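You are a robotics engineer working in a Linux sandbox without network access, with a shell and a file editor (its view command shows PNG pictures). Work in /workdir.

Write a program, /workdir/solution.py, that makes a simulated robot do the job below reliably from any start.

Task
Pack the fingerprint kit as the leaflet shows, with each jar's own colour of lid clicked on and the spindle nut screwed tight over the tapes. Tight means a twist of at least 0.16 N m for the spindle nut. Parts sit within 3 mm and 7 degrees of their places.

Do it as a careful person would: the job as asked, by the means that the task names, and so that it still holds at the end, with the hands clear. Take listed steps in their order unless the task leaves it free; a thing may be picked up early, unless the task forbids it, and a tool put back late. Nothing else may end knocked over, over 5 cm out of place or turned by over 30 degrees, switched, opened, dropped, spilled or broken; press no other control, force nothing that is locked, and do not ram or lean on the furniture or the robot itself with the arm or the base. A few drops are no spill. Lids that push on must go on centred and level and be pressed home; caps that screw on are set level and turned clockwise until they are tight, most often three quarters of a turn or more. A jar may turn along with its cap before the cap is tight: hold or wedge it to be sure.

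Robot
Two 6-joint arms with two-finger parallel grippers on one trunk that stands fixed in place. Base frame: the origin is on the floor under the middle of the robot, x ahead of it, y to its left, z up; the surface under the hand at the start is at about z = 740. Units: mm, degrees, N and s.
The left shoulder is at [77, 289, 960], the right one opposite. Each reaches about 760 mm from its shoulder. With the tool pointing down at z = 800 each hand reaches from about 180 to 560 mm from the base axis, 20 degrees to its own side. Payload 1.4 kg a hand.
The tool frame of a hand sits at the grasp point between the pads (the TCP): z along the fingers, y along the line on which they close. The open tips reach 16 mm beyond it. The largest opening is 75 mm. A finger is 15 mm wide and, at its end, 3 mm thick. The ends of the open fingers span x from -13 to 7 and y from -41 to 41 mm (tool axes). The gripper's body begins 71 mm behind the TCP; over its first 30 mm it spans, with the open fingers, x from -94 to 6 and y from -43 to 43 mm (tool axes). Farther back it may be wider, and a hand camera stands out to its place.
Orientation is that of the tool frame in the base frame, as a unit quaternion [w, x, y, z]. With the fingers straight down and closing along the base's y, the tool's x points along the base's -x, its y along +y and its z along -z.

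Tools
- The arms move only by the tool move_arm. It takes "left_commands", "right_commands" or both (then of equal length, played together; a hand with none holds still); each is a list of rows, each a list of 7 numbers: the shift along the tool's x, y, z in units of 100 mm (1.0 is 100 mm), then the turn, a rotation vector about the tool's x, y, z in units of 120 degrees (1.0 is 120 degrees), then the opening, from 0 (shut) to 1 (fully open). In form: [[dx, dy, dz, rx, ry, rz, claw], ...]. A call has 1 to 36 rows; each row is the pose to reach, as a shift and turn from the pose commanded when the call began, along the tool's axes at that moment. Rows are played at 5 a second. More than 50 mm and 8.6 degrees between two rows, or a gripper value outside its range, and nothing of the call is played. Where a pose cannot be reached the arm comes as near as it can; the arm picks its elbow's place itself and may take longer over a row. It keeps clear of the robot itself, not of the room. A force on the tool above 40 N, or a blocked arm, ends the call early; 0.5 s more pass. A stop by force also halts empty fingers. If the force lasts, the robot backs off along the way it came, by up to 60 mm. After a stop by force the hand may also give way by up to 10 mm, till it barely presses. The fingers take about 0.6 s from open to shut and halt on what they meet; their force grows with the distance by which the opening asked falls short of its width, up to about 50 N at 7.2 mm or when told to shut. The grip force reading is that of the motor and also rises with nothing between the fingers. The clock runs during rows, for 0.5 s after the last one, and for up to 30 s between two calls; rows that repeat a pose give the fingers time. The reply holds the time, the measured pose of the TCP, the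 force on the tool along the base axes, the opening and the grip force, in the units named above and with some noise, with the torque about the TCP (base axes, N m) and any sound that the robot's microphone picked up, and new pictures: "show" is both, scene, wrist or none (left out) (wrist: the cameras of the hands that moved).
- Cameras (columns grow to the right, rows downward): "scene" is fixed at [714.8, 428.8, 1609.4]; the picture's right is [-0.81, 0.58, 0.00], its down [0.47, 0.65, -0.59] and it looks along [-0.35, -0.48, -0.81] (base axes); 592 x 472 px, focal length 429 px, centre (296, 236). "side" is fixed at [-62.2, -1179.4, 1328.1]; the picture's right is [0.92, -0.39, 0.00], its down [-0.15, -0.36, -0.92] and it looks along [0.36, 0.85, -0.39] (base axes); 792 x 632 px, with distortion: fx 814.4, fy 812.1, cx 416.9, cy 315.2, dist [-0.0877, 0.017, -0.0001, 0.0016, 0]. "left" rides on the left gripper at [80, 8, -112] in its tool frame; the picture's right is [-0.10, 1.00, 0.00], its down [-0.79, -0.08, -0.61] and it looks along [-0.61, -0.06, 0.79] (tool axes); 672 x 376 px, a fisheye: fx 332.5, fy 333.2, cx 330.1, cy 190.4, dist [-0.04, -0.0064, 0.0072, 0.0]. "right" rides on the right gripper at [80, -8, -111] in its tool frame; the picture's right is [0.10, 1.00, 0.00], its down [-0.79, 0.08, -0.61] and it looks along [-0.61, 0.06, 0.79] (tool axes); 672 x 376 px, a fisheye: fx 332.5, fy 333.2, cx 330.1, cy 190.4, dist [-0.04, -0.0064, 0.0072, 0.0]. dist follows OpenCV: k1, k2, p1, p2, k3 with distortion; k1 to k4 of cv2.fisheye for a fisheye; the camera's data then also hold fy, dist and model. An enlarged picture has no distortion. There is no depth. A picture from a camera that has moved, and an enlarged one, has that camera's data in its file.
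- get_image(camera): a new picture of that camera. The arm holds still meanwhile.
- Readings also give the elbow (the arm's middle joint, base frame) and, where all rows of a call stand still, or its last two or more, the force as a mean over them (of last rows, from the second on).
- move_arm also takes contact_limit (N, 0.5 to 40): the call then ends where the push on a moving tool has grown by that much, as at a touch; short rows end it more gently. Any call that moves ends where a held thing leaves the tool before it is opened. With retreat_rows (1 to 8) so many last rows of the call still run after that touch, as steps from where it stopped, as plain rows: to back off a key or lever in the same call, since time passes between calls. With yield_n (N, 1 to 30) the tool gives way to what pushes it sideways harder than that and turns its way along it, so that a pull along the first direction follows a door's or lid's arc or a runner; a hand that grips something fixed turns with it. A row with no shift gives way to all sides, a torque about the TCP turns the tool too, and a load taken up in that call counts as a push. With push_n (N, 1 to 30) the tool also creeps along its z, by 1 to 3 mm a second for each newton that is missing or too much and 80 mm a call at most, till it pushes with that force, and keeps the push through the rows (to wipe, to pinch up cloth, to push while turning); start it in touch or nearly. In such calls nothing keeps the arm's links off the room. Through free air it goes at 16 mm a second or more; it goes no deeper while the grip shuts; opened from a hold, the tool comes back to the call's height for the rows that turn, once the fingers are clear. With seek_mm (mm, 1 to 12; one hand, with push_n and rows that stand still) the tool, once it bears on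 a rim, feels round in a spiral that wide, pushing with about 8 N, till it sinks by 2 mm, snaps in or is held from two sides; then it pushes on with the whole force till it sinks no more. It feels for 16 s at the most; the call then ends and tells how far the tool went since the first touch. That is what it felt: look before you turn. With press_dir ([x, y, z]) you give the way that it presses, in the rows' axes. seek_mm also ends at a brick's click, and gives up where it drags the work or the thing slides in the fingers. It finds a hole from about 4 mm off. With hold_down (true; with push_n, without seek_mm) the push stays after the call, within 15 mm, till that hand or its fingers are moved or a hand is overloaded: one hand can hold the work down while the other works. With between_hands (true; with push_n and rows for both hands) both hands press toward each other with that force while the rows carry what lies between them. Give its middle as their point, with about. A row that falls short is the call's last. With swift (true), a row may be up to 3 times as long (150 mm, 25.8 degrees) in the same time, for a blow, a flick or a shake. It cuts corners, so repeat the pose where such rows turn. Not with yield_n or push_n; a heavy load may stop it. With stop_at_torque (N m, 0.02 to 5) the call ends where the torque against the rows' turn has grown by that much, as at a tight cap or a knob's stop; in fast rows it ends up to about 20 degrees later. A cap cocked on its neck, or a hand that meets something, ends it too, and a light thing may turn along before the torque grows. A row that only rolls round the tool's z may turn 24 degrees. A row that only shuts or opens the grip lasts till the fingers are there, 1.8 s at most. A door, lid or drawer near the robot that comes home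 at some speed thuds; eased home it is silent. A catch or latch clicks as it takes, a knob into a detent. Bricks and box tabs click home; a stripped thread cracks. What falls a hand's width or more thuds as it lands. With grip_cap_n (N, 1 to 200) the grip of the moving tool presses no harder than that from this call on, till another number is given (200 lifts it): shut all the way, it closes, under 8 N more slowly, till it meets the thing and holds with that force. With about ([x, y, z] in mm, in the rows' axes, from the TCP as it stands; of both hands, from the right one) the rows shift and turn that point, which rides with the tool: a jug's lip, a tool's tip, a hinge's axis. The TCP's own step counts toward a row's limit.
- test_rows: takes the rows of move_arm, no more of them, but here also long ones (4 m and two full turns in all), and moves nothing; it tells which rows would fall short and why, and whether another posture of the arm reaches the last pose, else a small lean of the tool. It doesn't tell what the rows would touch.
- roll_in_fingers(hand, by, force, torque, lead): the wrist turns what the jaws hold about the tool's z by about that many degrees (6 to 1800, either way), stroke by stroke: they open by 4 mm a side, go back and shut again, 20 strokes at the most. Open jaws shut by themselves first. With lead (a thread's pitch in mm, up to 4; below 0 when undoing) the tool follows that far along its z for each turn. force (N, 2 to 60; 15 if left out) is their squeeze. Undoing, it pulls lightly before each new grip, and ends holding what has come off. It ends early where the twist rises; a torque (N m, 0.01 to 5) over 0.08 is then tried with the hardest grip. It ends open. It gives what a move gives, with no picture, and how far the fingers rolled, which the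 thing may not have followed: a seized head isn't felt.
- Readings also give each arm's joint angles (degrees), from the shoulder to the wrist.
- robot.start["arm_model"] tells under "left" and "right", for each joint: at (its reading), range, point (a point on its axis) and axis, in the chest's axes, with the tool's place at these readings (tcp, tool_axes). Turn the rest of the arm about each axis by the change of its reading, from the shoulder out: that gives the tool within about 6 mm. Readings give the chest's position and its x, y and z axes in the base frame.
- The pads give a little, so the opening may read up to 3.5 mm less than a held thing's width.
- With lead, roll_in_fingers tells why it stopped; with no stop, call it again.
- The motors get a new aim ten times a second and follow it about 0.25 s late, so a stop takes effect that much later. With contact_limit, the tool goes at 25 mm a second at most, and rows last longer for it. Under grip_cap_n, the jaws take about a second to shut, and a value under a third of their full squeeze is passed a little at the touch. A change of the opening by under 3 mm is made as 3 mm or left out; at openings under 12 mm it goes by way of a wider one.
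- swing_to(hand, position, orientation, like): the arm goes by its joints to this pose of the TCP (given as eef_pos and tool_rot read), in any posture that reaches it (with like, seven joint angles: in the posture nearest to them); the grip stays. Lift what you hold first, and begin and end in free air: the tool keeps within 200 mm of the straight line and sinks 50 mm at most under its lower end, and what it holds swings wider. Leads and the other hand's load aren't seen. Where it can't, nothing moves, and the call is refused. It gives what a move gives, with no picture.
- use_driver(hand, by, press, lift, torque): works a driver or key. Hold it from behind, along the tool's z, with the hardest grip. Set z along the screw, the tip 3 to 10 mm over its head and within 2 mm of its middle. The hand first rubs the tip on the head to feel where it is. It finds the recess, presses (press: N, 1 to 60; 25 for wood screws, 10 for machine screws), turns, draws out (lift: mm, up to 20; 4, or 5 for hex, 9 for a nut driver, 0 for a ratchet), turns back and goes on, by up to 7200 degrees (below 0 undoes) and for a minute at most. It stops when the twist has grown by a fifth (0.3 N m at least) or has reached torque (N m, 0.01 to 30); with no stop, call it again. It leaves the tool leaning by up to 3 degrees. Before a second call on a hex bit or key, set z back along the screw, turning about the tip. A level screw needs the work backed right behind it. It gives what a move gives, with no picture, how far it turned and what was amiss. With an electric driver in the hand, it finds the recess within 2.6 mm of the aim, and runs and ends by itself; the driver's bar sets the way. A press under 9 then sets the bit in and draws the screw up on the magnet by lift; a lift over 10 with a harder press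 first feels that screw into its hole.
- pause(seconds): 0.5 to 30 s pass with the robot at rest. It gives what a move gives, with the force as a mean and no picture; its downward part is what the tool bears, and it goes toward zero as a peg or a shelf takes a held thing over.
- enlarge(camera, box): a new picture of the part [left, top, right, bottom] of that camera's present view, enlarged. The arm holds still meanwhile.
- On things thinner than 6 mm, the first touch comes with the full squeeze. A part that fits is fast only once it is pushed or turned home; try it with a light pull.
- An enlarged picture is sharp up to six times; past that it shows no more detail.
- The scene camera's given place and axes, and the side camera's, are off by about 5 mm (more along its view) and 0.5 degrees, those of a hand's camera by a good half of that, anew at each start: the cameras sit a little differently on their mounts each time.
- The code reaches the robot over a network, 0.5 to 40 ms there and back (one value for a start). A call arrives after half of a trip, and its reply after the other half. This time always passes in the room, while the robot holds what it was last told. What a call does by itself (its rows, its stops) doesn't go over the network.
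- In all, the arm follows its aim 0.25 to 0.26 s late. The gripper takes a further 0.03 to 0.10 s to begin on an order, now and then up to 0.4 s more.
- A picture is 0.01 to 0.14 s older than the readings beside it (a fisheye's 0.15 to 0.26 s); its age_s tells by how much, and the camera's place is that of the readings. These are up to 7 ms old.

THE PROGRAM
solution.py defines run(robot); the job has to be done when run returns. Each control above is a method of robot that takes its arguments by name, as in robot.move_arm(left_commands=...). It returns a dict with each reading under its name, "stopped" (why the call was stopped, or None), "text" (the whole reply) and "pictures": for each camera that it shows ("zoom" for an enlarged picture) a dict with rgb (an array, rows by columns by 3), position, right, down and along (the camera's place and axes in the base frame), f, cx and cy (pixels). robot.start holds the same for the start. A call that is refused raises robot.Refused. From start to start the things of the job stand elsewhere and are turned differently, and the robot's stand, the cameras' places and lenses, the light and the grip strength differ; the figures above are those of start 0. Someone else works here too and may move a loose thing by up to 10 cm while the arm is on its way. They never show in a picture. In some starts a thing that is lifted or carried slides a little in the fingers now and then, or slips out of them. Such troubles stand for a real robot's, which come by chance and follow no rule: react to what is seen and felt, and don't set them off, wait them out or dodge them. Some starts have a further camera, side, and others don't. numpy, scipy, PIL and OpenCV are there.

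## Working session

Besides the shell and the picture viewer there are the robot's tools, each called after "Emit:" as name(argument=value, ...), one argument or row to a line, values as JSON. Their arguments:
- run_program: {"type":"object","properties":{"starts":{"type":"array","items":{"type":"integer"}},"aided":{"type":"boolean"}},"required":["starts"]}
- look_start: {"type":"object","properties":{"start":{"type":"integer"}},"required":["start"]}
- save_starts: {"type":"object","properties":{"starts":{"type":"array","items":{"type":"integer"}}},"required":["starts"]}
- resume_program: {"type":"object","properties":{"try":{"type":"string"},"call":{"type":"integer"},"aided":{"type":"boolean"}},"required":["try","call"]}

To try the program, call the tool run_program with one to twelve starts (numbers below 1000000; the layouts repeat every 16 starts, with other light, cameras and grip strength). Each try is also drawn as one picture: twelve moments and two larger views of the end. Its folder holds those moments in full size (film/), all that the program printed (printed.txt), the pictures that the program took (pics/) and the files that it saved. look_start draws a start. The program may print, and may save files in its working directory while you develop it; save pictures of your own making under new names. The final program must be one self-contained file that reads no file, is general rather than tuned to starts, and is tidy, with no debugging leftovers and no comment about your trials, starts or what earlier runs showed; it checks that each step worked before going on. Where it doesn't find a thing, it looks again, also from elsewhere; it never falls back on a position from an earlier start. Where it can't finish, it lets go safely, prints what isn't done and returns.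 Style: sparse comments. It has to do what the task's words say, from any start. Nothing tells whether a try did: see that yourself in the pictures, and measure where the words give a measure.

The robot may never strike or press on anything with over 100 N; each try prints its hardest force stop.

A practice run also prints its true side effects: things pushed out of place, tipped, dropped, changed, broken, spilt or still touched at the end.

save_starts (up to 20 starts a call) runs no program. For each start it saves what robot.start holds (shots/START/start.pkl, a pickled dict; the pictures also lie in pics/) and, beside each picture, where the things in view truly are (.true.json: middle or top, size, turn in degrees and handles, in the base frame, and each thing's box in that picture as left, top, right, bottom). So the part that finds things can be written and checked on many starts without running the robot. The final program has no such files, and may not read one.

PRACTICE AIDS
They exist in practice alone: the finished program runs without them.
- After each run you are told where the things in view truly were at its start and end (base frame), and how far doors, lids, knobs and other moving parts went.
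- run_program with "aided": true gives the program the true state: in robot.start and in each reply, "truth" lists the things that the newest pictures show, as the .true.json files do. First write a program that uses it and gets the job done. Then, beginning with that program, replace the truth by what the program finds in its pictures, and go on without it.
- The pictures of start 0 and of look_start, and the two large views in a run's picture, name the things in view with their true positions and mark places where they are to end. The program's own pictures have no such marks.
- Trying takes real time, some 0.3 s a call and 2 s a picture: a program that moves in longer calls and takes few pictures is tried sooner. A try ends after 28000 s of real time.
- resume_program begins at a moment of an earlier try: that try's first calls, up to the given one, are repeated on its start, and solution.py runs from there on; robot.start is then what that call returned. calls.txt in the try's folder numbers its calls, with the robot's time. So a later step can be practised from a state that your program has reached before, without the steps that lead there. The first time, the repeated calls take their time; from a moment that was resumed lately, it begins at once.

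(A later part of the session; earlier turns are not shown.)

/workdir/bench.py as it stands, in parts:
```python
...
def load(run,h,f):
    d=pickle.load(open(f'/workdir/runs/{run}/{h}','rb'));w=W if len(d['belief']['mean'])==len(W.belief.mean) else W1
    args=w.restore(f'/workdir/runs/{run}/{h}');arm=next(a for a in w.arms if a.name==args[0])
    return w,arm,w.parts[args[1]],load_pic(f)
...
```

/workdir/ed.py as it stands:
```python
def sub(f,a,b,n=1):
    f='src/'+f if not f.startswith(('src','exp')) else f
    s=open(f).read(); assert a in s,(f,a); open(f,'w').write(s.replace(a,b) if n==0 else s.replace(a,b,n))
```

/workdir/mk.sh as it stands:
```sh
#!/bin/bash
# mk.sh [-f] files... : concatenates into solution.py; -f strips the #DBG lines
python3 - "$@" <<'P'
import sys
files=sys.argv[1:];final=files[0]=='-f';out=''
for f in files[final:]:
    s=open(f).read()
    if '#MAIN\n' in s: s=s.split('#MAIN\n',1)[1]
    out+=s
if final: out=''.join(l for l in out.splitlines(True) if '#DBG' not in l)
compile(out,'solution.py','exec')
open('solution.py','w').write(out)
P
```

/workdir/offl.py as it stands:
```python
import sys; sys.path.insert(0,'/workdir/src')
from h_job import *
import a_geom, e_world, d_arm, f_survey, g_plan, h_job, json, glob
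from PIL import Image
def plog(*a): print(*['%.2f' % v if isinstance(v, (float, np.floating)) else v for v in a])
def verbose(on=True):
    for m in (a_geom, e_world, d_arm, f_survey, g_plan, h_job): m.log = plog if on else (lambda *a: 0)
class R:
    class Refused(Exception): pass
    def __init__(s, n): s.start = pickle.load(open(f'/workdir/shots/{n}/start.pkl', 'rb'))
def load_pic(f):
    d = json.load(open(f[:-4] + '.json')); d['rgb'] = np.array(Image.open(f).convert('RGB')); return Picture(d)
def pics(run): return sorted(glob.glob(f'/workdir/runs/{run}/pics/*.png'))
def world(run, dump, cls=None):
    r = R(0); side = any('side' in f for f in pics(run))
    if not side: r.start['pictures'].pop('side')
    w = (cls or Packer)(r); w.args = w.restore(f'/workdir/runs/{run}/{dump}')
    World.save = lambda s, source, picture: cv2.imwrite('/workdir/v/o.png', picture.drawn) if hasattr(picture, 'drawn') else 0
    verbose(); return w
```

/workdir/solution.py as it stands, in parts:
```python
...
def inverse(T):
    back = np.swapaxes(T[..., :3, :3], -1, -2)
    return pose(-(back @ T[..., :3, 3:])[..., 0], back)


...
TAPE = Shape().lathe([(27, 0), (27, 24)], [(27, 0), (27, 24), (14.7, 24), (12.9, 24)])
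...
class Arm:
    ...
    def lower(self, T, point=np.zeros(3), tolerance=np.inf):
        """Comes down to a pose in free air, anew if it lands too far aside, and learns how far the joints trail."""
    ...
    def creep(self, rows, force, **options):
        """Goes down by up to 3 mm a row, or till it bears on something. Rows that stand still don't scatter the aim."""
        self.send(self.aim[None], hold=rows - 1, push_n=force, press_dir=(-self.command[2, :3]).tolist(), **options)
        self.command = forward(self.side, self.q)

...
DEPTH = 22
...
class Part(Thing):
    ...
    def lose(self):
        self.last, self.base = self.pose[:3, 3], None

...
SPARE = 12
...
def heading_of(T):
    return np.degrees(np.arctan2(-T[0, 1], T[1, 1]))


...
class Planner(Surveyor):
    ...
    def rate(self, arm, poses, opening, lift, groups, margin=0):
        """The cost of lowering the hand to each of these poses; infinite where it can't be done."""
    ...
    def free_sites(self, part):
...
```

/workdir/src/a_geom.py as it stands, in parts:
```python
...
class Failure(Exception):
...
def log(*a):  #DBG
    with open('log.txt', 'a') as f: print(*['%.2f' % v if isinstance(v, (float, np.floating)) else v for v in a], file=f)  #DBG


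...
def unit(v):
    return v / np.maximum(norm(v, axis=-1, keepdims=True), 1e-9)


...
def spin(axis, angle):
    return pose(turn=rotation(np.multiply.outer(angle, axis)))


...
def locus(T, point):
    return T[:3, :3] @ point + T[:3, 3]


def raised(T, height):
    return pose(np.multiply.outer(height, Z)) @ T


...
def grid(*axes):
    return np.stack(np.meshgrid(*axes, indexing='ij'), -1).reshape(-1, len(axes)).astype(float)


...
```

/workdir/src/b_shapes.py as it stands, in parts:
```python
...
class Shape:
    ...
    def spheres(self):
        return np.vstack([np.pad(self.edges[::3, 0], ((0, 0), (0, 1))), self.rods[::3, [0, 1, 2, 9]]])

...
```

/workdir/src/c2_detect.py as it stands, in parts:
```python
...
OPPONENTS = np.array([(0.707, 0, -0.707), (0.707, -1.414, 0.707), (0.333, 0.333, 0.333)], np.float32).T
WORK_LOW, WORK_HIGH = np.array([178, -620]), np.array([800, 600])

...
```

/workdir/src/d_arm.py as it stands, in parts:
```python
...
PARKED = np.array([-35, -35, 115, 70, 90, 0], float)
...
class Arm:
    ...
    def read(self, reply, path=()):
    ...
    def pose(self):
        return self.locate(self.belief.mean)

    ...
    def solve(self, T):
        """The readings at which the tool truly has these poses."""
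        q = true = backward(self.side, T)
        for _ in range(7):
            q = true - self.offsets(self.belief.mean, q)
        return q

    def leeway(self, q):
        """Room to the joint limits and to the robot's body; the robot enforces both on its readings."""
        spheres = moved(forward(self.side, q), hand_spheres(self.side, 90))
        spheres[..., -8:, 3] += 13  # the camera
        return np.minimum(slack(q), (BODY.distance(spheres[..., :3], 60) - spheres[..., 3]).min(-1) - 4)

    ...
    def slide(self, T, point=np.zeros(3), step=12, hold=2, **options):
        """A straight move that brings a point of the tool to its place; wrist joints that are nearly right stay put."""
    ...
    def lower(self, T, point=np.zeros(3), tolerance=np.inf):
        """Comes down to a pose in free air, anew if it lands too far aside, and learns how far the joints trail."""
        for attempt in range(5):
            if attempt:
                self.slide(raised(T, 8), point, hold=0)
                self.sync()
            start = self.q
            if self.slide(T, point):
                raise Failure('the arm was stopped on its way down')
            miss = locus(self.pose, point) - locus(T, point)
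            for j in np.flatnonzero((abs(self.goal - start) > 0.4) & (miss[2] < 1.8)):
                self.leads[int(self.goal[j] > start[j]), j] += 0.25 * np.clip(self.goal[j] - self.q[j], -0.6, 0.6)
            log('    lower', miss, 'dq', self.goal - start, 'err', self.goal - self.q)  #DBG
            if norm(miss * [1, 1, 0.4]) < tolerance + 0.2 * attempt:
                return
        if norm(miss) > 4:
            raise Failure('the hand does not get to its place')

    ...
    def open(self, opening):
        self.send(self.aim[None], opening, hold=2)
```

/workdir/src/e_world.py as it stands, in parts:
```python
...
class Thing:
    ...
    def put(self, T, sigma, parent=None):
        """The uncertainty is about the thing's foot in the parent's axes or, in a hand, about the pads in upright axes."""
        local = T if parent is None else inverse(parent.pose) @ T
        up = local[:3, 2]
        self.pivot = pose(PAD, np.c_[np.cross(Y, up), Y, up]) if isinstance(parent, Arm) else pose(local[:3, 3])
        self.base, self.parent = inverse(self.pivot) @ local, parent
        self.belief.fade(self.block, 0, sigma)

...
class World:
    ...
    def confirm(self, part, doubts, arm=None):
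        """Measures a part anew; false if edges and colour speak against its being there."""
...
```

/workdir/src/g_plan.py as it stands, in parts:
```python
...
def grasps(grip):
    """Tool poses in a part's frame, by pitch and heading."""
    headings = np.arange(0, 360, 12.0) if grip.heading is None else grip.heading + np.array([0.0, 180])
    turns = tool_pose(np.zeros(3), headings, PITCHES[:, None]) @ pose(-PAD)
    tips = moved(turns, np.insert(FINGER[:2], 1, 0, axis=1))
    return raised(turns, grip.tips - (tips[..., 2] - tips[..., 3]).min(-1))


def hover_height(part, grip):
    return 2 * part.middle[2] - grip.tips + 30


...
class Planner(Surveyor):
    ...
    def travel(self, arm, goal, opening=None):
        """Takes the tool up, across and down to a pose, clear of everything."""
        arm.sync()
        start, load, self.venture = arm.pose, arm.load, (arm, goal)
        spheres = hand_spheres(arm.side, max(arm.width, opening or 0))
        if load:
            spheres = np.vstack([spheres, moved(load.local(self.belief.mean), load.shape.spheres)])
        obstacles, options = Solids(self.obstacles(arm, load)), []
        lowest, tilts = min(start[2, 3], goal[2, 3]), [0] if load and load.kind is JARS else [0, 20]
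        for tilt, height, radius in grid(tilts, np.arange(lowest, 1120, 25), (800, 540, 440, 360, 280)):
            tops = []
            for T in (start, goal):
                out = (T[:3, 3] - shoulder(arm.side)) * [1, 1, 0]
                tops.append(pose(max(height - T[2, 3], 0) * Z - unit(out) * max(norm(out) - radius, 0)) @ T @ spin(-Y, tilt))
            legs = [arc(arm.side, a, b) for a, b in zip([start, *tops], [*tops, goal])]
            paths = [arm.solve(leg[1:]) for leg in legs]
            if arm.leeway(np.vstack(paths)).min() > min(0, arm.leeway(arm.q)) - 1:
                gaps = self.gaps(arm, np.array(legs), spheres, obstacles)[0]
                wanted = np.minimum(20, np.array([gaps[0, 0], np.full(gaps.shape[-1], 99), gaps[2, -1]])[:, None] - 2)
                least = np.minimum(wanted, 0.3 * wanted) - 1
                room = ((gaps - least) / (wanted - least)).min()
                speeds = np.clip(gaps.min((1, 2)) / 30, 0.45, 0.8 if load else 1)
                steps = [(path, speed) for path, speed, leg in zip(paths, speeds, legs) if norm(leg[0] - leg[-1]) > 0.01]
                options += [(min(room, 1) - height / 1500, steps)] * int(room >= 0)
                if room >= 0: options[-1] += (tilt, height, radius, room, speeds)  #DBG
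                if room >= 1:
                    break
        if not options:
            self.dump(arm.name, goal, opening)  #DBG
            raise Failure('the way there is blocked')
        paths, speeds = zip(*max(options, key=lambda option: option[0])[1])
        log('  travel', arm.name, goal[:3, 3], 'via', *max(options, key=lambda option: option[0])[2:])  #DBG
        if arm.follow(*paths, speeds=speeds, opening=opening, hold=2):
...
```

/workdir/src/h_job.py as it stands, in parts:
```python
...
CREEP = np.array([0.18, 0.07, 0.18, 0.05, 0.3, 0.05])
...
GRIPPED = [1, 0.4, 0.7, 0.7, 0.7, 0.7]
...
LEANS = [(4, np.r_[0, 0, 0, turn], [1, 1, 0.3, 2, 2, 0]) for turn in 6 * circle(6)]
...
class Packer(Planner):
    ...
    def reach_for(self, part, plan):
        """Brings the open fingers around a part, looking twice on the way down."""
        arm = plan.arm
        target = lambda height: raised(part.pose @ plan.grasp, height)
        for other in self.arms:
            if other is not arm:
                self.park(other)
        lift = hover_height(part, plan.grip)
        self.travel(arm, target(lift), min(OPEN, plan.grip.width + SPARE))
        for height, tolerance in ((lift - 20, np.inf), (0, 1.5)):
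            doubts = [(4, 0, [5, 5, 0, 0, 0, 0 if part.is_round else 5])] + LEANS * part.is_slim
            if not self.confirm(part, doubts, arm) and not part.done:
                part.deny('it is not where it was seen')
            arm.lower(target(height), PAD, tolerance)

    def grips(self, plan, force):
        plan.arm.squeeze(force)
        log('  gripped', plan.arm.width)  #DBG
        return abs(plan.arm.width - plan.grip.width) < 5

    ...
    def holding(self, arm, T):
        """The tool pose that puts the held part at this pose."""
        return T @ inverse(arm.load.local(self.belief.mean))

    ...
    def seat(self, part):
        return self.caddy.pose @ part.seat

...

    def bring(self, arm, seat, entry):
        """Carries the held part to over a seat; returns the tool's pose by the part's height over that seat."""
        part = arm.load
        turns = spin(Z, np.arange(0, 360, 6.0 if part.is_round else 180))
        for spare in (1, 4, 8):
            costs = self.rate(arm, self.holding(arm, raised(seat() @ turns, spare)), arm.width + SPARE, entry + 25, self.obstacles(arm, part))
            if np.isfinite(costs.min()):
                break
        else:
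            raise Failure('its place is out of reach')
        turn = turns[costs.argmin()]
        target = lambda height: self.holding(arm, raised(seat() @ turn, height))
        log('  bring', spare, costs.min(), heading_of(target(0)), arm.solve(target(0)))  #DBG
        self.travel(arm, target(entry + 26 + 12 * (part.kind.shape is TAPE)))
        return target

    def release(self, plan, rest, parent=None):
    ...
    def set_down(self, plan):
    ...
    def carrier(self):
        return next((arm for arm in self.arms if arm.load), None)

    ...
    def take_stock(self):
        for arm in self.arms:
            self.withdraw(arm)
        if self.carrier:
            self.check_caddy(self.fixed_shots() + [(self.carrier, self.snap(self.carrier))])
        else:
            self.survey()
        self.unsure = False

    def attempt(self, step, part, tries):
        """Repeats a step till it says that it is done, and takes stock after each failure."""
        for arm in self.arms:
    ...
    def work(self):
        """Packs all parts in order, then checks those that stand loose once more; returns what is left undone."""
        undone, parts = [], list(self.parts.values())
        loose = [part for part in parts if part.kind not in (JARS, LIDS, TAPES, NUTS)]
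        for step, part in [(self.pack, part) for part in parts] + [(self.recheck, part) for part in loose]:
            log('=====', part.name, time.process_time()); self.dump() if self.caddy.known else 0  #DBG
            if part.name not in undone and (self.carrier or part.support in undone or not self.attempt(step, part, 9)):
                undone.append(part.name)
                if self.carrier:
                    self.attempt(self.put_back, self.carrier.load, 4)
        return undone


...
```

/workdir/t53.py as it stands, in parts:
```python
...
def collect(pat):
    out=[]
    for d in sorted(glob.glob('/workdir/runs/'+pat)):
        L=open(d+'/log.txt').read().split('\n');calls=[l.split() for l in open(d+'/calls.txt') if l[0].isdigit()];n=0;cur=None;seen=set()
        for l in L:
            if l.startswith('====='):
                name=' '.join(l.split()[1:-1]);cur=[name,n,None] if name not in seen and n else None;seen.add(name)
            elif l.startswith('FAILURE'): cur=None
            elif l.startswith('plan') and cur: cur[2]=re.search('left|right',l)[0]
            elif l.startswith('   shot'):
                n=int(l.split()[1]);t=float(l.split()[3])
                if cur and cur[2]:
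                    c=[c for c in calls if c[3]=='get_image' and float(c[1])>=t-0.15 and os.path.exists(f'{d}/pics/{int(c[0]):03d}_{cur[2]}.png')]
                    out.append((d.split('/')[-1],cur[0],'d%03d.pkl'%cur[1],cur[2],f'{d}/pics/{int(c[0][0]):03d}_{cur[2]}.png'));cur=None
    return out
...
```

```bash
cd /workdir && ls runs/052_start161/pics | grep png | tr '\n' ' ' | cut -c1-700; echo; grep -n "get_image\|enlarge" runs/052_start161/calls.txt | head -20 | tr '\n' ';';  grep -c "get_image\|enlarge" runs/052_start161/calls.txt; ls runs/052_start161/pics | grep -c png; cat calls.py
```

```text
000_left.png 000_right.png 000_scene.png 000_side.png 008_scene.png 009_side.png 010_zoom.png 011_zoom.png 012_zoom.png 013_zoom.png 017_left.png 020_left.png 022_left.png 025_left.png 028_left.png 030_left.png 033_left.png 035_left.png 041_right.png 044_right.png 046_right.png 049_right.png 052_right.png 054_right.png 057_right.png 059_right.png 066_left.png 068_left.png 073_left.png 077_left.png 079_left.png 089_left.png 093_left.png 094_zoom.png 095_zoom.png 097_left.png 102_left.png 107_left.png 109_left.png 117_left.png 121_left.png 122_zoom.png 123_zoom.png 131_scene.png 132_side.png 133_zoom.png 134_zoom.png 135_zoom.png 136_zoom.png 139_left.png 141_left.png 144_left.png 146_left.png

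7:7 8.3 s get_image;8:8 8.4 s get_image;9:9 8.4 s enlarge;10:10 8.5 s enlarge;11:11 8.5 s enlarge;12:12 8.5 s enlarge;15:15 28.7 s get_image;17:17 31.6 s get_image;19:19 34.4 s get_image;21:21 38.1 s get_image;23:23 44.5 s get_image;25:25 47.8 s get_image;27:27 51.5 s get_image;29:29 55.5 s get_image;34:34 62.2 s get_image;36:36 64.9 s get_image;38:38 67.6 s get_image;40:40 71.4 s get_image;42:42 77.7 s get_image;44:44 81.0 s get_image;273
277
import sys,pickle,glob,re
d='runs/'+sys.argv[1]
calls=[l.split() for l in open(d+'/calls.txt')]
shot=0
for l in open(d+'/log.txt'):
    if l.startswith('   shot'): shot=int(l.split()[1])
    if l.startswith(('=====','FAILURE')):
        try: s=pickle.load(open(d+'/d%03d.pkl'%shot,'rb'))
        except Exception: continue
        t=max(float(a[0]['clock']) for a in s['arms'])
        c=[c for c in calls if c[3] in('move_arm','swing_to') and abs(float(c[1])-t)<0.11]
        print(l.strip()[:50].ljust(50),'d%03d'%shot,t,c[:1])
```

```bash
cd /workdir && python3 - <<'P'
s=open('t53.py').read()
s=s.replace("n=0;cur=None;seen=set()","n=0;cur=None;seen=set()\n        files=sorted(glob.glob(d+'/pics/*.png'),key=lambda f:int(f.split('/')[-1].split('_')[0]));files=[f for f in files if '/000_' not in f];calls=list(zip([c for c in calls if c[3] in('get_image','enlarge')],files))")
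s=s.replace("c=[c for c in calls if c[3]=='get_image' and float(c[1])>=t-0.15 and os.path.exists(f'{d}/pics/{int(c[0]):03d}_{cur[2]}.png')]","c=[f for c,f in calls if float(c[1])>=t-0.15 and cur[2] in f.split('/')[-1]]")
s=s.replace("f'{d}/pics/{int(c[0][0]):03d}_{cur[2]}.png'","c[0]")
open('t53.py','w').write(s)
P
time python3 t53.py '05[12]_start*'
```

```text
250
051_start152 black lid | 0.21 0 0.0 | 0.21 0 0.0 | 0.21 0 0.0
051_start152 black cards | 0.87 1 0.0 | 0.90 1 2.0 | 0.87 1 0.0
051_start153 ink box | 0.93 1 0.0 | 0.97 1 1.6 | 0.93 1 0.0
051_start153 wand | 0.71 0 0.0 | 0.74 1 1.4 | 0.71 0 0.0
051_start156 upper tape | 0.21 0 0.0 | 0.21 0 0.0 | 0.74 1 23.5
051_start157 black cards | 0.88 1 0.0 | 0.98 1 1.5 | 0.99 1 1.5
051_start158 white jar | 0.03 0 0.0 | 0.03 0 0.0 | 0.03 0 0.0
052_start160 outer brush | 0.52 0 0.0 | 0.52 0 0.0 | 0.52 0 0.0
052_start161 red jar | 0.08 0 0.0 | 0.08 0 0.0 | 0.08 0 0.0
052_start161 black cards | 0.61 0 0.0 | 0.96 1 17.6 | 0.93 1 17.3
052_start165 outer brush | 0.76 1 0.0 | 0.70 1 2.0 | 0.76 1 0.0
052_start166 upper tape | 0.06 0 0.0 | 0.06 0 0.0 | 0.06 0 0.0
real	3m5.887s
user	6m4.695s
sys	0m2.444s
```

```bash
cd /workdir && cat ed.py && python3 - <<'P'
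from ed import sub
sub('h_job.py','''        for height, tolerance in ((lift - 20, np.inf), (0, 1.5)):
            doubts = [(4, 0, [5, 5, 0, 0, 0, 0 if part.is_round else 5])] + LEANS * part.is_slim
            if not self.confirm(part, doubts, arm) and not part.done:
''','''        turn, lean = 0 if part.is_round else 5, 1 if part.kind.foot else 0
        near = [(4, 0, [5, 5, 0, 0, 0, turn])] + LEANS * part.is_slim
        far = [] if part.done else [(6, 0, [10, 10, lean / 3, lean, lean, turn])]
        for height, tolerance, doubts in ((lift - 20, np.inf, near + far), (0, 1.5, near)):
            if not self.confirm(part, doubts, arm) and not part.done:
''')
sub('d_arm.py','''            if self.slide(T, point):
                raise Failure('the arm was stopped on its way down')
            miss = locus(self.pose, point) - locus(T, point)
''','''            stopped = self.slide(T, point)
            miss = locus(self.pose, point) - locus(T, point)
            if stopped or miss[2] > 8:
                log('    BLOCKED', miss)  #DBG
                raise Failure('the arm was stopped on its way down')
''')
sub('d_arm.py',"- spheres[..., 3]).min(-1) - 4)","- spheres[..., 3]).min(-1) - 5.5)")
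sub('c2_detect.py',"np.array([178, -620])","np.array([170, -620])")
sub('g_plan.py','''        for tilt, height, radius in grid(tilts, np.arange(lowest, 1120, 25), (800, 540, 440, 360, 280)):
''','''        for ahead, tilt, height, radius in grid((0, 100), tilts, np.arange(lowest, 1120, 25), (800, 540, 440, 360, 280)):
            if ahead and options:
                break
''')
sub('g_plan.py','''                tops.append(pose(max(height - T[2, 3], 0) * Z - unit(out) * max(norm(out) - radius, 0)) @ T @ spin(-Y, tilt))
''','''                shift = max(height - T[2, 3], 0) * Z - unit(out) * max(norm(out) - radius, 0) + ahead * (T[0, 3] < 250) * X
                tops.append(pose(shift) @ T @ spin(-Y, tilt))
''')
sub('g_plan.py',"options[-1] += (tilt, height, radius, room, speeds)","options[-1] += (ahead, tilt, height, radius, room, speeds)")
P
cat > t54.py <<'P'
from offl import *
class Stop(Exception): pass
def follow(*legs,**k):
    global Q;Q=np.vstack(legs);raise Stop
for d in ('d218','d305'):
    w=world('052_start166',d+'.pkl');part=w.parts['upper tape'];print(d,part.pose[:3,3],w.carrier)
    for a in w.arms: a.follow=follow;a.sync=lambda:0
    if d=='d218':
        for a in w.arms: a.q=PARKED.copy()
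        plan=w.plan(part);arm=plan.arm
        t=time.time()
        try: w.travel(arm,raised(part.pose@plan.grasp,hover_height(part,plan.grip)),66)
        except Stop: print('ok',arm.leeway(Q).min(),time.time()-t)
        arm.q=arm.solve(part.pose@plan.grasp);arm.width=53;part.put(part.pose,GRIPPED,arm);arm.load=part
        arm.q=arm.solve(raised(arm.pose,30));print(part.pose[:3,3])
        try: w.bring(arm,lambda:w.seat(part),26)
        except Stop: print('ok',arm.leeway(Q).min(),time.time()-t)
P
python3 t54.py
```

```text
def sub(f,a,b,n=1):
    f='src/'+f if not f.startswith(('src','exp')) else f
    s=open(f).read(); assert a in s,(f,a); open(f,'w').write(s.replace(a,b) if n==0 else s.replace(a,b,n))
d218 [ 177.33 -321.68  740.28] None
direct infTraceback (most recent call last):
  File "/workdir/t54.py", line 10, in <module>
    plan=w.plan(part);arm=plan.arm
  File "/workdir/src/g_plan.py", line 103, in plan
    raise Failure('no grip reaches it')
a_geom.Failure: no grip reaches it
```

```bash
cd /workdir && cat > t55.py <<'P'
from offl import *
w=world('052_start166','d218.pkl');part=w.parts['upper tape'];arm=w.arms[1];arm.q=PARKED.copy();g=part.kind.grips[0]
G=grasps(g)[0]
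for h in (0,20,30,40,49,60,70,80,100,120): print(h,(arm.leeway(arm.solve(raised(part.pose@G,h)))+5.5)[[-2,-1,0,1,2]])
P
python3 t55.py
```

```text
0 [4.27 4.42 4.64 4.92 5.26]
20 [ 0.5  10.52 19.79 10.39  1.03]
30 [-2.14  6.5  15.51  6.35 -1.42]
40 [-4.94  3.21 11.13  2.84 -4.08]
49 [-7.49  0.12  7.02 -0.19 -6.52]
60 [-10.15  -3.5    3.61  -3.01  -9.17]
70 [-13.26  -4.97   3.71  -5.18 -12.99]
80 [-14.62  -4.88   3.79  -5.09 -13.41]
100 [-14.43  -4.7    3.97  -4.92 -13.24]
120 [-1.96  0.27  4.31  0.01 -2.23]
```

```bash
cd /workdir && python3 - <<'P'
from ed import sub
sub('d_arm.py',"- spheres[..., 3]).min(-1) - 5.5)","- spheres[..., 3]).min(-1) - 4)")
sub('g_plan.py','''        for ahead, tilt, height, radius in grid((0, 100), tilts, np.arange(lowest, 1120, 25), (800, 540, 440, 360, 280)):
            if ahead and options:
                break
''','''        cramped = lambda T: T[0, 3] < 230 and T[2, 3] < 880
        detours = [0, 100] if cramped(start) or cramped(goal) else [0]
        for detour, tilt, height, radius in grid(detours, tilts, np.arange(lowest, 1120, 25), (800, 540, 440, 360, 280)):
''')
sub('g_plan.py',"+ ahead * (T[0, 3] < 250) * X","+ detour * cramped(T) * X")
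sub('g_plan.py',"+= (ahead, tilt","+= (detour, tilt")
sub('g_plan.py','''            if arm.leeway(np.vstack(paths)).min() > min(0, arm.leeway(arm.q)) - 1:
''','''            leeway = arm.leeway(np.vstack(paths)).min() - min(0, arm.leeway(arm.q)) + 1
            if leeway > 0:
''')
sub('g_plan.py',"room = ((gaps - least) / (wanted - least)).min()","room = min(((gaps - least) / (wanted - least)).min(), leeway)")
P
python3 t54.py; sed -n '/def travel/,$p' src/g_plan.py
```

```text
d218 [ 177.33 -321.68  740.28] None
direct 30.76
plan upper tape 30.76 right Grip(width=54, tips=5, heading=None) pitch -30.00 heading 0.00 site None q [ -6.09  34.2  136.77  35.91  93.93  -5.97]
  travel right [ 182.4  -321.68  808.59] via 0.00 20.00 958.59 800.00 1.10 [0.73 0.73 0.45]
ok 0.11874993742182482 1.2424492835998535
[ 177.13 -321.65  771.14]
  bring 1 2.57 -37.41 [10.68 60.48 61.65 75.54 68.45 43.29]
  travel right [ 432.16 -138.91  881.62] via 100.00 0.00 815.44 280.00 0.95 [0.45 0.64 0.45]
ok 0.032951191815698166 5.3573079109191895
d305 [ 194.55 -322.33  956.  ] <d_arm.Arm object at 0x7f726dd43360>
    def travel(self, arm, goal, opening=None):
        """Takes the tool up, across and down to a pose, clear of everything."""
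        arm.sync()
        start, load, self.venture = arm.pose, arm.load, (arm, goal)
        spheres = hand_spheres(arm.side, max(arm.width, opening or 0))
        if load:
            spheres = np.vstack([spheres, moved(load.local(self.belief.mean), load.shape.spheres)])
        obstacles, options = Solids(self.obstacles(arm, load)), []
        lowest, tilts = min(start[2, 3], goal[2, 3]), [0] if load and load.kind is JARS else [0, 20]
        cramped = lambda T: T[0, 3] < 230 and T[2, 3] < 880
        detours = [0, 100] if cramped(start) or cramped(goal) else [0]
        for detour, tilt, height, radius in grid(detours, tilts, np.arange(lowest, 1120, 25), (800, 540, 440, 360, 280)):
            tops = []
            for T in (start, goal):
                out = (T[:3, 3] - shoulder(arm.side)) * [1, 1, 0]
                shift = max(height - T[2, 3], 0) * Z - unit(out) * max(norm(out) - radius, 0) + detour * cramped(T) * X
                tops.append(pose(shift) @ T @ spin(-Y, tilt))
            legs = [arc(arm.side, a, b) for a, b in zip([start, *tops], [*tops, goal])]
            paths = [arm.solve(leg[1:]) for leg in legs]
            leeway = arm.leeway(np.vstack(paths)).min() - min(0, arm.leeway(arm.q)) + 1
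            if leeway > 0:
                gaps = self.gaps(arm, np.array(legs), spheres, obstacles)[0]
                wanted = np.minimum(20, np.array([gaps[0, 0], np.full(gaps.shape[-1], 99), gaps[2, -1]])[:, None] - 2)
                least = np.minimum(wanted, 0.3 * wanted) - 1
                room = min(((gaps - least) / (wanted - least)).min(), leeway)
                speeds = np.clip(gaps.min((1, 2)) / 30, 0.45, 0.8 if load else 1)
                steps = [(path, speed) for path, speed, leg in zip(paths, speeds, legs) if norm(leg[0] - leg[-1]) > 0.01]
                options += [(min(room, 1) - height / 1500, steps)] * int(room >= 0)
                if room >= 0: options[-1] += (detour, tilt, height, radius, room, speeds)  #DBG
                if room >= 1:
                    break
        if not options:
            self.dump(arm.name, goal, opening)  #DBG
            raise Failure('the way there is blocked')
        paths, speeds = zip(*max(options, key=lambda option: option[0])[1])
        log('  travel', arm.name, goal[:3, 3], 'via', *max(options, key=lambda option: option[0])[2:])  #DBG
        if arm.follow(*paths, speeds=speeds, opening=opening, hold=2):
            raise Failure('the arm was stopped on its way')

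    def park(self, arm):
        if self.leaflet.known and arm.pose[2, 3] < 925:
            self.travel(arm, arm.locate(self.belief.mean, PARKED))
        super().park(arm)
```

```bash
cd /workdir && python3 - <<'P'
from ed import sub
sub('h_job.py','''    def bring(self, arm, seat, entry):
        """Carries the held part to over a seat; returns the tool's pose by the part's height over that seat."""
        part = arm.load
        turns = spin(Z, np.arange(0, 360, 6.0 if part.is_round else 180))
        for spare in (1, 4, 8):
            costs = self.rate(arm, self.holding(arm, raised(seat() @ turns, spare)), arm.width + SPARE, entry + 25, self.obstacles(arm, part))
            if np.isfinite(costs.min()):
                break
        else:
            raise Failure('its place is out of reach')
        turn = turns[costs.argmin()]
        target = lambda height: self.holding(arm, raised(seat() @ turn, height))
        log('  bring', spare, costs.min(), heading_of(target(0)), arm.solve(target(0)))  #DBG
        self.travel(arm, target(entry + 26 + 12 * (part.kind.shape is TAPE)))
        return target
''','''    def best_turn(self, arm, T, entry):
        """How the held part is best turned to go in at this pose; None if the hand can't take it there."""
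        turns, obstacles = spin(Z, np.arange(0, 360, 6.0 if arm.load.is_round else 180)), self.obstacles(arm, arm.load)
        for spare in (1, 4, 8):
            costs = self.rate(arm, self.holding(arm, raised(T @ turns, spare)), arm.width + SPARE, entry + 25, obstacles)
            if np.isfinite(costs.min()):
                return turns[costs.argmin()]
        return None

    def bring(self, arm, seat, entry):
        """Carries the held part to over a seat; returns the tool's pose by the part's height over that seat."""
        turn = self.best_turn(arm, seat(), entry)
        if turn is None:
            raise Failure('its place is out of reach')
        target = lambda height: self.holding(arm, raised(seat() @ turn, height))
        log('  bring', heading_of(target(0)), arm.solve(target(0)))  #DBG
        self.travel(arm, target(entry + 26 + 12 * (arm.load.kind.shape is TAPE)))
        return target
''')
sub('h_job.py','''        if self.carrier:
            self.setbacks += 1
            if self.setbacks > 5:
                part.put(self.carrier.pose @ inverse(self.way.grasp), CREEP, self.carrier)
            sites = [part.origin, *self.free_sites(part)]
            self.set_down(self.way._replace(site=sites[max(self.setbacks - 3, 0) % 3 % len(sites)]))
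        return True
''','''        arm = self.carrier
        if arm:
            self.setbacks += 1
            if self.setbacks > 5:
                part.put(arm.pose @ inverse(self.way.grasp), CREEP, arm)
            sites = [T for T in (part.origin, *self.free_sites(part)) if self.best_turn(arm, T, DEPTH) is not None] or [part.origin]
            self.set_down(self.way._replace(site=sites[max(self.setbacks - 3, 0) % len(sites)]))
        return True

    def let_go(self, part):
        """Lowers the held part gently onto whatever is below it."""
        arm, self.unsure = self.carrier, True
        if arm:
            for _ in range(4):
                arm.creep(30, 3)
            arm.open(arm.width + SPARE)
            part.lose()
            arm.load = None
        return True
''')
sub('h_job.py','''            if part.name not in undone and (self.carrier or part.support in undone or not self.attempt(step, part, 9)):
                undone.append(part.name)
                if self.carrier:
                    self.attempt(self.put_back, self.carrier.load, 4)
        return undone
''','''            if part.name not in undone and (part.support in undone or not self.attempt(step, part, 12)):
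                undone.append(part.name)
                if self.carrier and not self.attempt(self.put_back, part, 4) and not self.attempt(self.let_go, part, 3):
                    break
        return [part.name for part in parts if part.name in undone or not part.done]
''')
P
./mk.sh -f src/[a-h]*.py && wc solution.py && awk 'length>140' solution.py | wc -l && awk '{print length}' solution.py | sort -n | tail -3; python3 -m pyflakes solution.py 2>&1 | head; grep -n "#" solution.py
```

```text
 1754 11004 89997 solution.py
2
138
143
157
python3.13: No module named pyflakes
20:# ---------------------------------------------------------------- geometry
105:# ---------------------------------------------------------------- kinematics
171:# ---------------------------------------------------------------- pictures
208:# ---------------------------------------------------------------- shapes
214:        self.edges = np.zeros((0, 3, 3))  # point, tangent, direction towards the darker side (or zero)
215:        self.rods = np.zeros((0, 11))     # point on the axis, axis, free side (or zero), radius, taper
216:        self.solids = np.zeros((0, 7))    # centre, half sizes, round or not
377:# ---------------------------------------------------------------- fitting shapes to pictures
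498:        lengths = 1 / np.exp(-(gaps ** 2).sum(-1) / 144 - (gaps * normals).sum(-1) ** 2 / 2.25).sum(1)  # each line counts once
549:# ---------------------------------------------------------------- finding things by colour
552:COLOURS = np.array([  # warmth, magenta and brightness against the table's, then their spreads
648:# ---------------------------------------------------------------- the arms
660:FINGER = np.array([  # spheres: x, z, radius
707:        self.snags = []  # tool poses near which something went wrong
776:        spheres[..., -8:, 3] += 13  # the camera
882:# ---------------------------------------------------------------- the kit
884:Grip = namedtuple('Grip', 'width tips heading')  # height of the fingertips over the foot; heading None: any
885:Kind = namedtuple('Kind', 'shape patch foot entry squeeze grips')  # foot: its height at the start; entry: the way into its seat
897:KIT = [  # in the leaflet's order: name, kind, colour, place of the foot on the caddy, what it rests on
1003:        # The line where a part enters the caddy looks like its foot, so the deck hides a little more than it does.
1091:# ---------------------------------------------------------------- the survey
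1233:# ---------------------------------------------------------------- planning
1271:    venture = None  # the arm that travelled last, and its goal
1398:# ---------------------------------------------------------------- the job
1422:    unsure = True  # whether the table has to be looked over before the next step
1423:    way, setbacks = None, 0  # the plan for the part in hand, and how often it was tried
1453:            self.belief.mean, self.belief.cov = before  # the looks may have fitted the wrong edges
```

```bash
cd /workdir && cat > lint.py <<'P'
import ast,collections,re
src=open('solution.py').read();t=ast.parse(src)
loads=collections.Counter();stores=collections.defaultdict(list)
for n in ast.walk(t):
    if isinstance(n,ast.Name) and isinstance(n.ctx,ast.Load): loads[n.id]+=1
    elif isinstance(n,ast.Attribute):
        if isinstance(n.ctx,ast.Load): loads[n.attr]+=1
        else: stores[n.attr].append(n.lineno)
    elif isinstance(n,(ast.FunctionDef,ast.ClassDef)): stores[n.name].append(n.lineno)
    elif isinstance(n,ast.Name): stores[n.id].append(n.lineno)
    elif isinstance(n,ast.alias): stores[n.asname or n.name].append(n.lineno)
print('unused:',{k:v for k,v in stores.items() if not loads[k] and not k.startswith('_')})
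for f in ast.walk(t):
    if isinstance(f,ast.FunctionDef):
        L={n.id for n in ast.walk(f) if isinstance(n,ast.Name) and isinstance(n.ctx,ast.Load)}
        S={n.id for n in ast.walk(f) if isinstance(n,ast.Name) and isinstance(n.ctx,ast.Store)}|{a.arg for a in f.args.args}
        u=S-L-{'_','self'}
        if u: print(f.name,f.lineno,u)
import builtins
defined=set(stores)|set(dir(builtins))|{a.arg for f in ast.walk(t) if isinstance(f,ast.arguments) for a in f.args+[x for x in (f.vararg,f.kwarg) if x]}|{h.name for h in ast.walk(t) if isinstance(h,ast.ExceptHandler)}
print('undefined:',{n.id for n in ast.walk(t) if isinstance(n,ast.Name) and n.id not in defined})
print([ (i+1,len(l)) for i,l in enumerate(src.split('\n')) if len(l)>135])
P
python3 lint.py; ./mk.sh src/[a-h]*.py; cp -r src old/src_053
```

```text
unused: {'run': [1744], 'WOOD': [551]}
camera 750 {'picture'}
find_all 1178 {'score'}
undefined: set()
[(995, 138), (1113, 137), (1299, 157), (1417, 143)]
```

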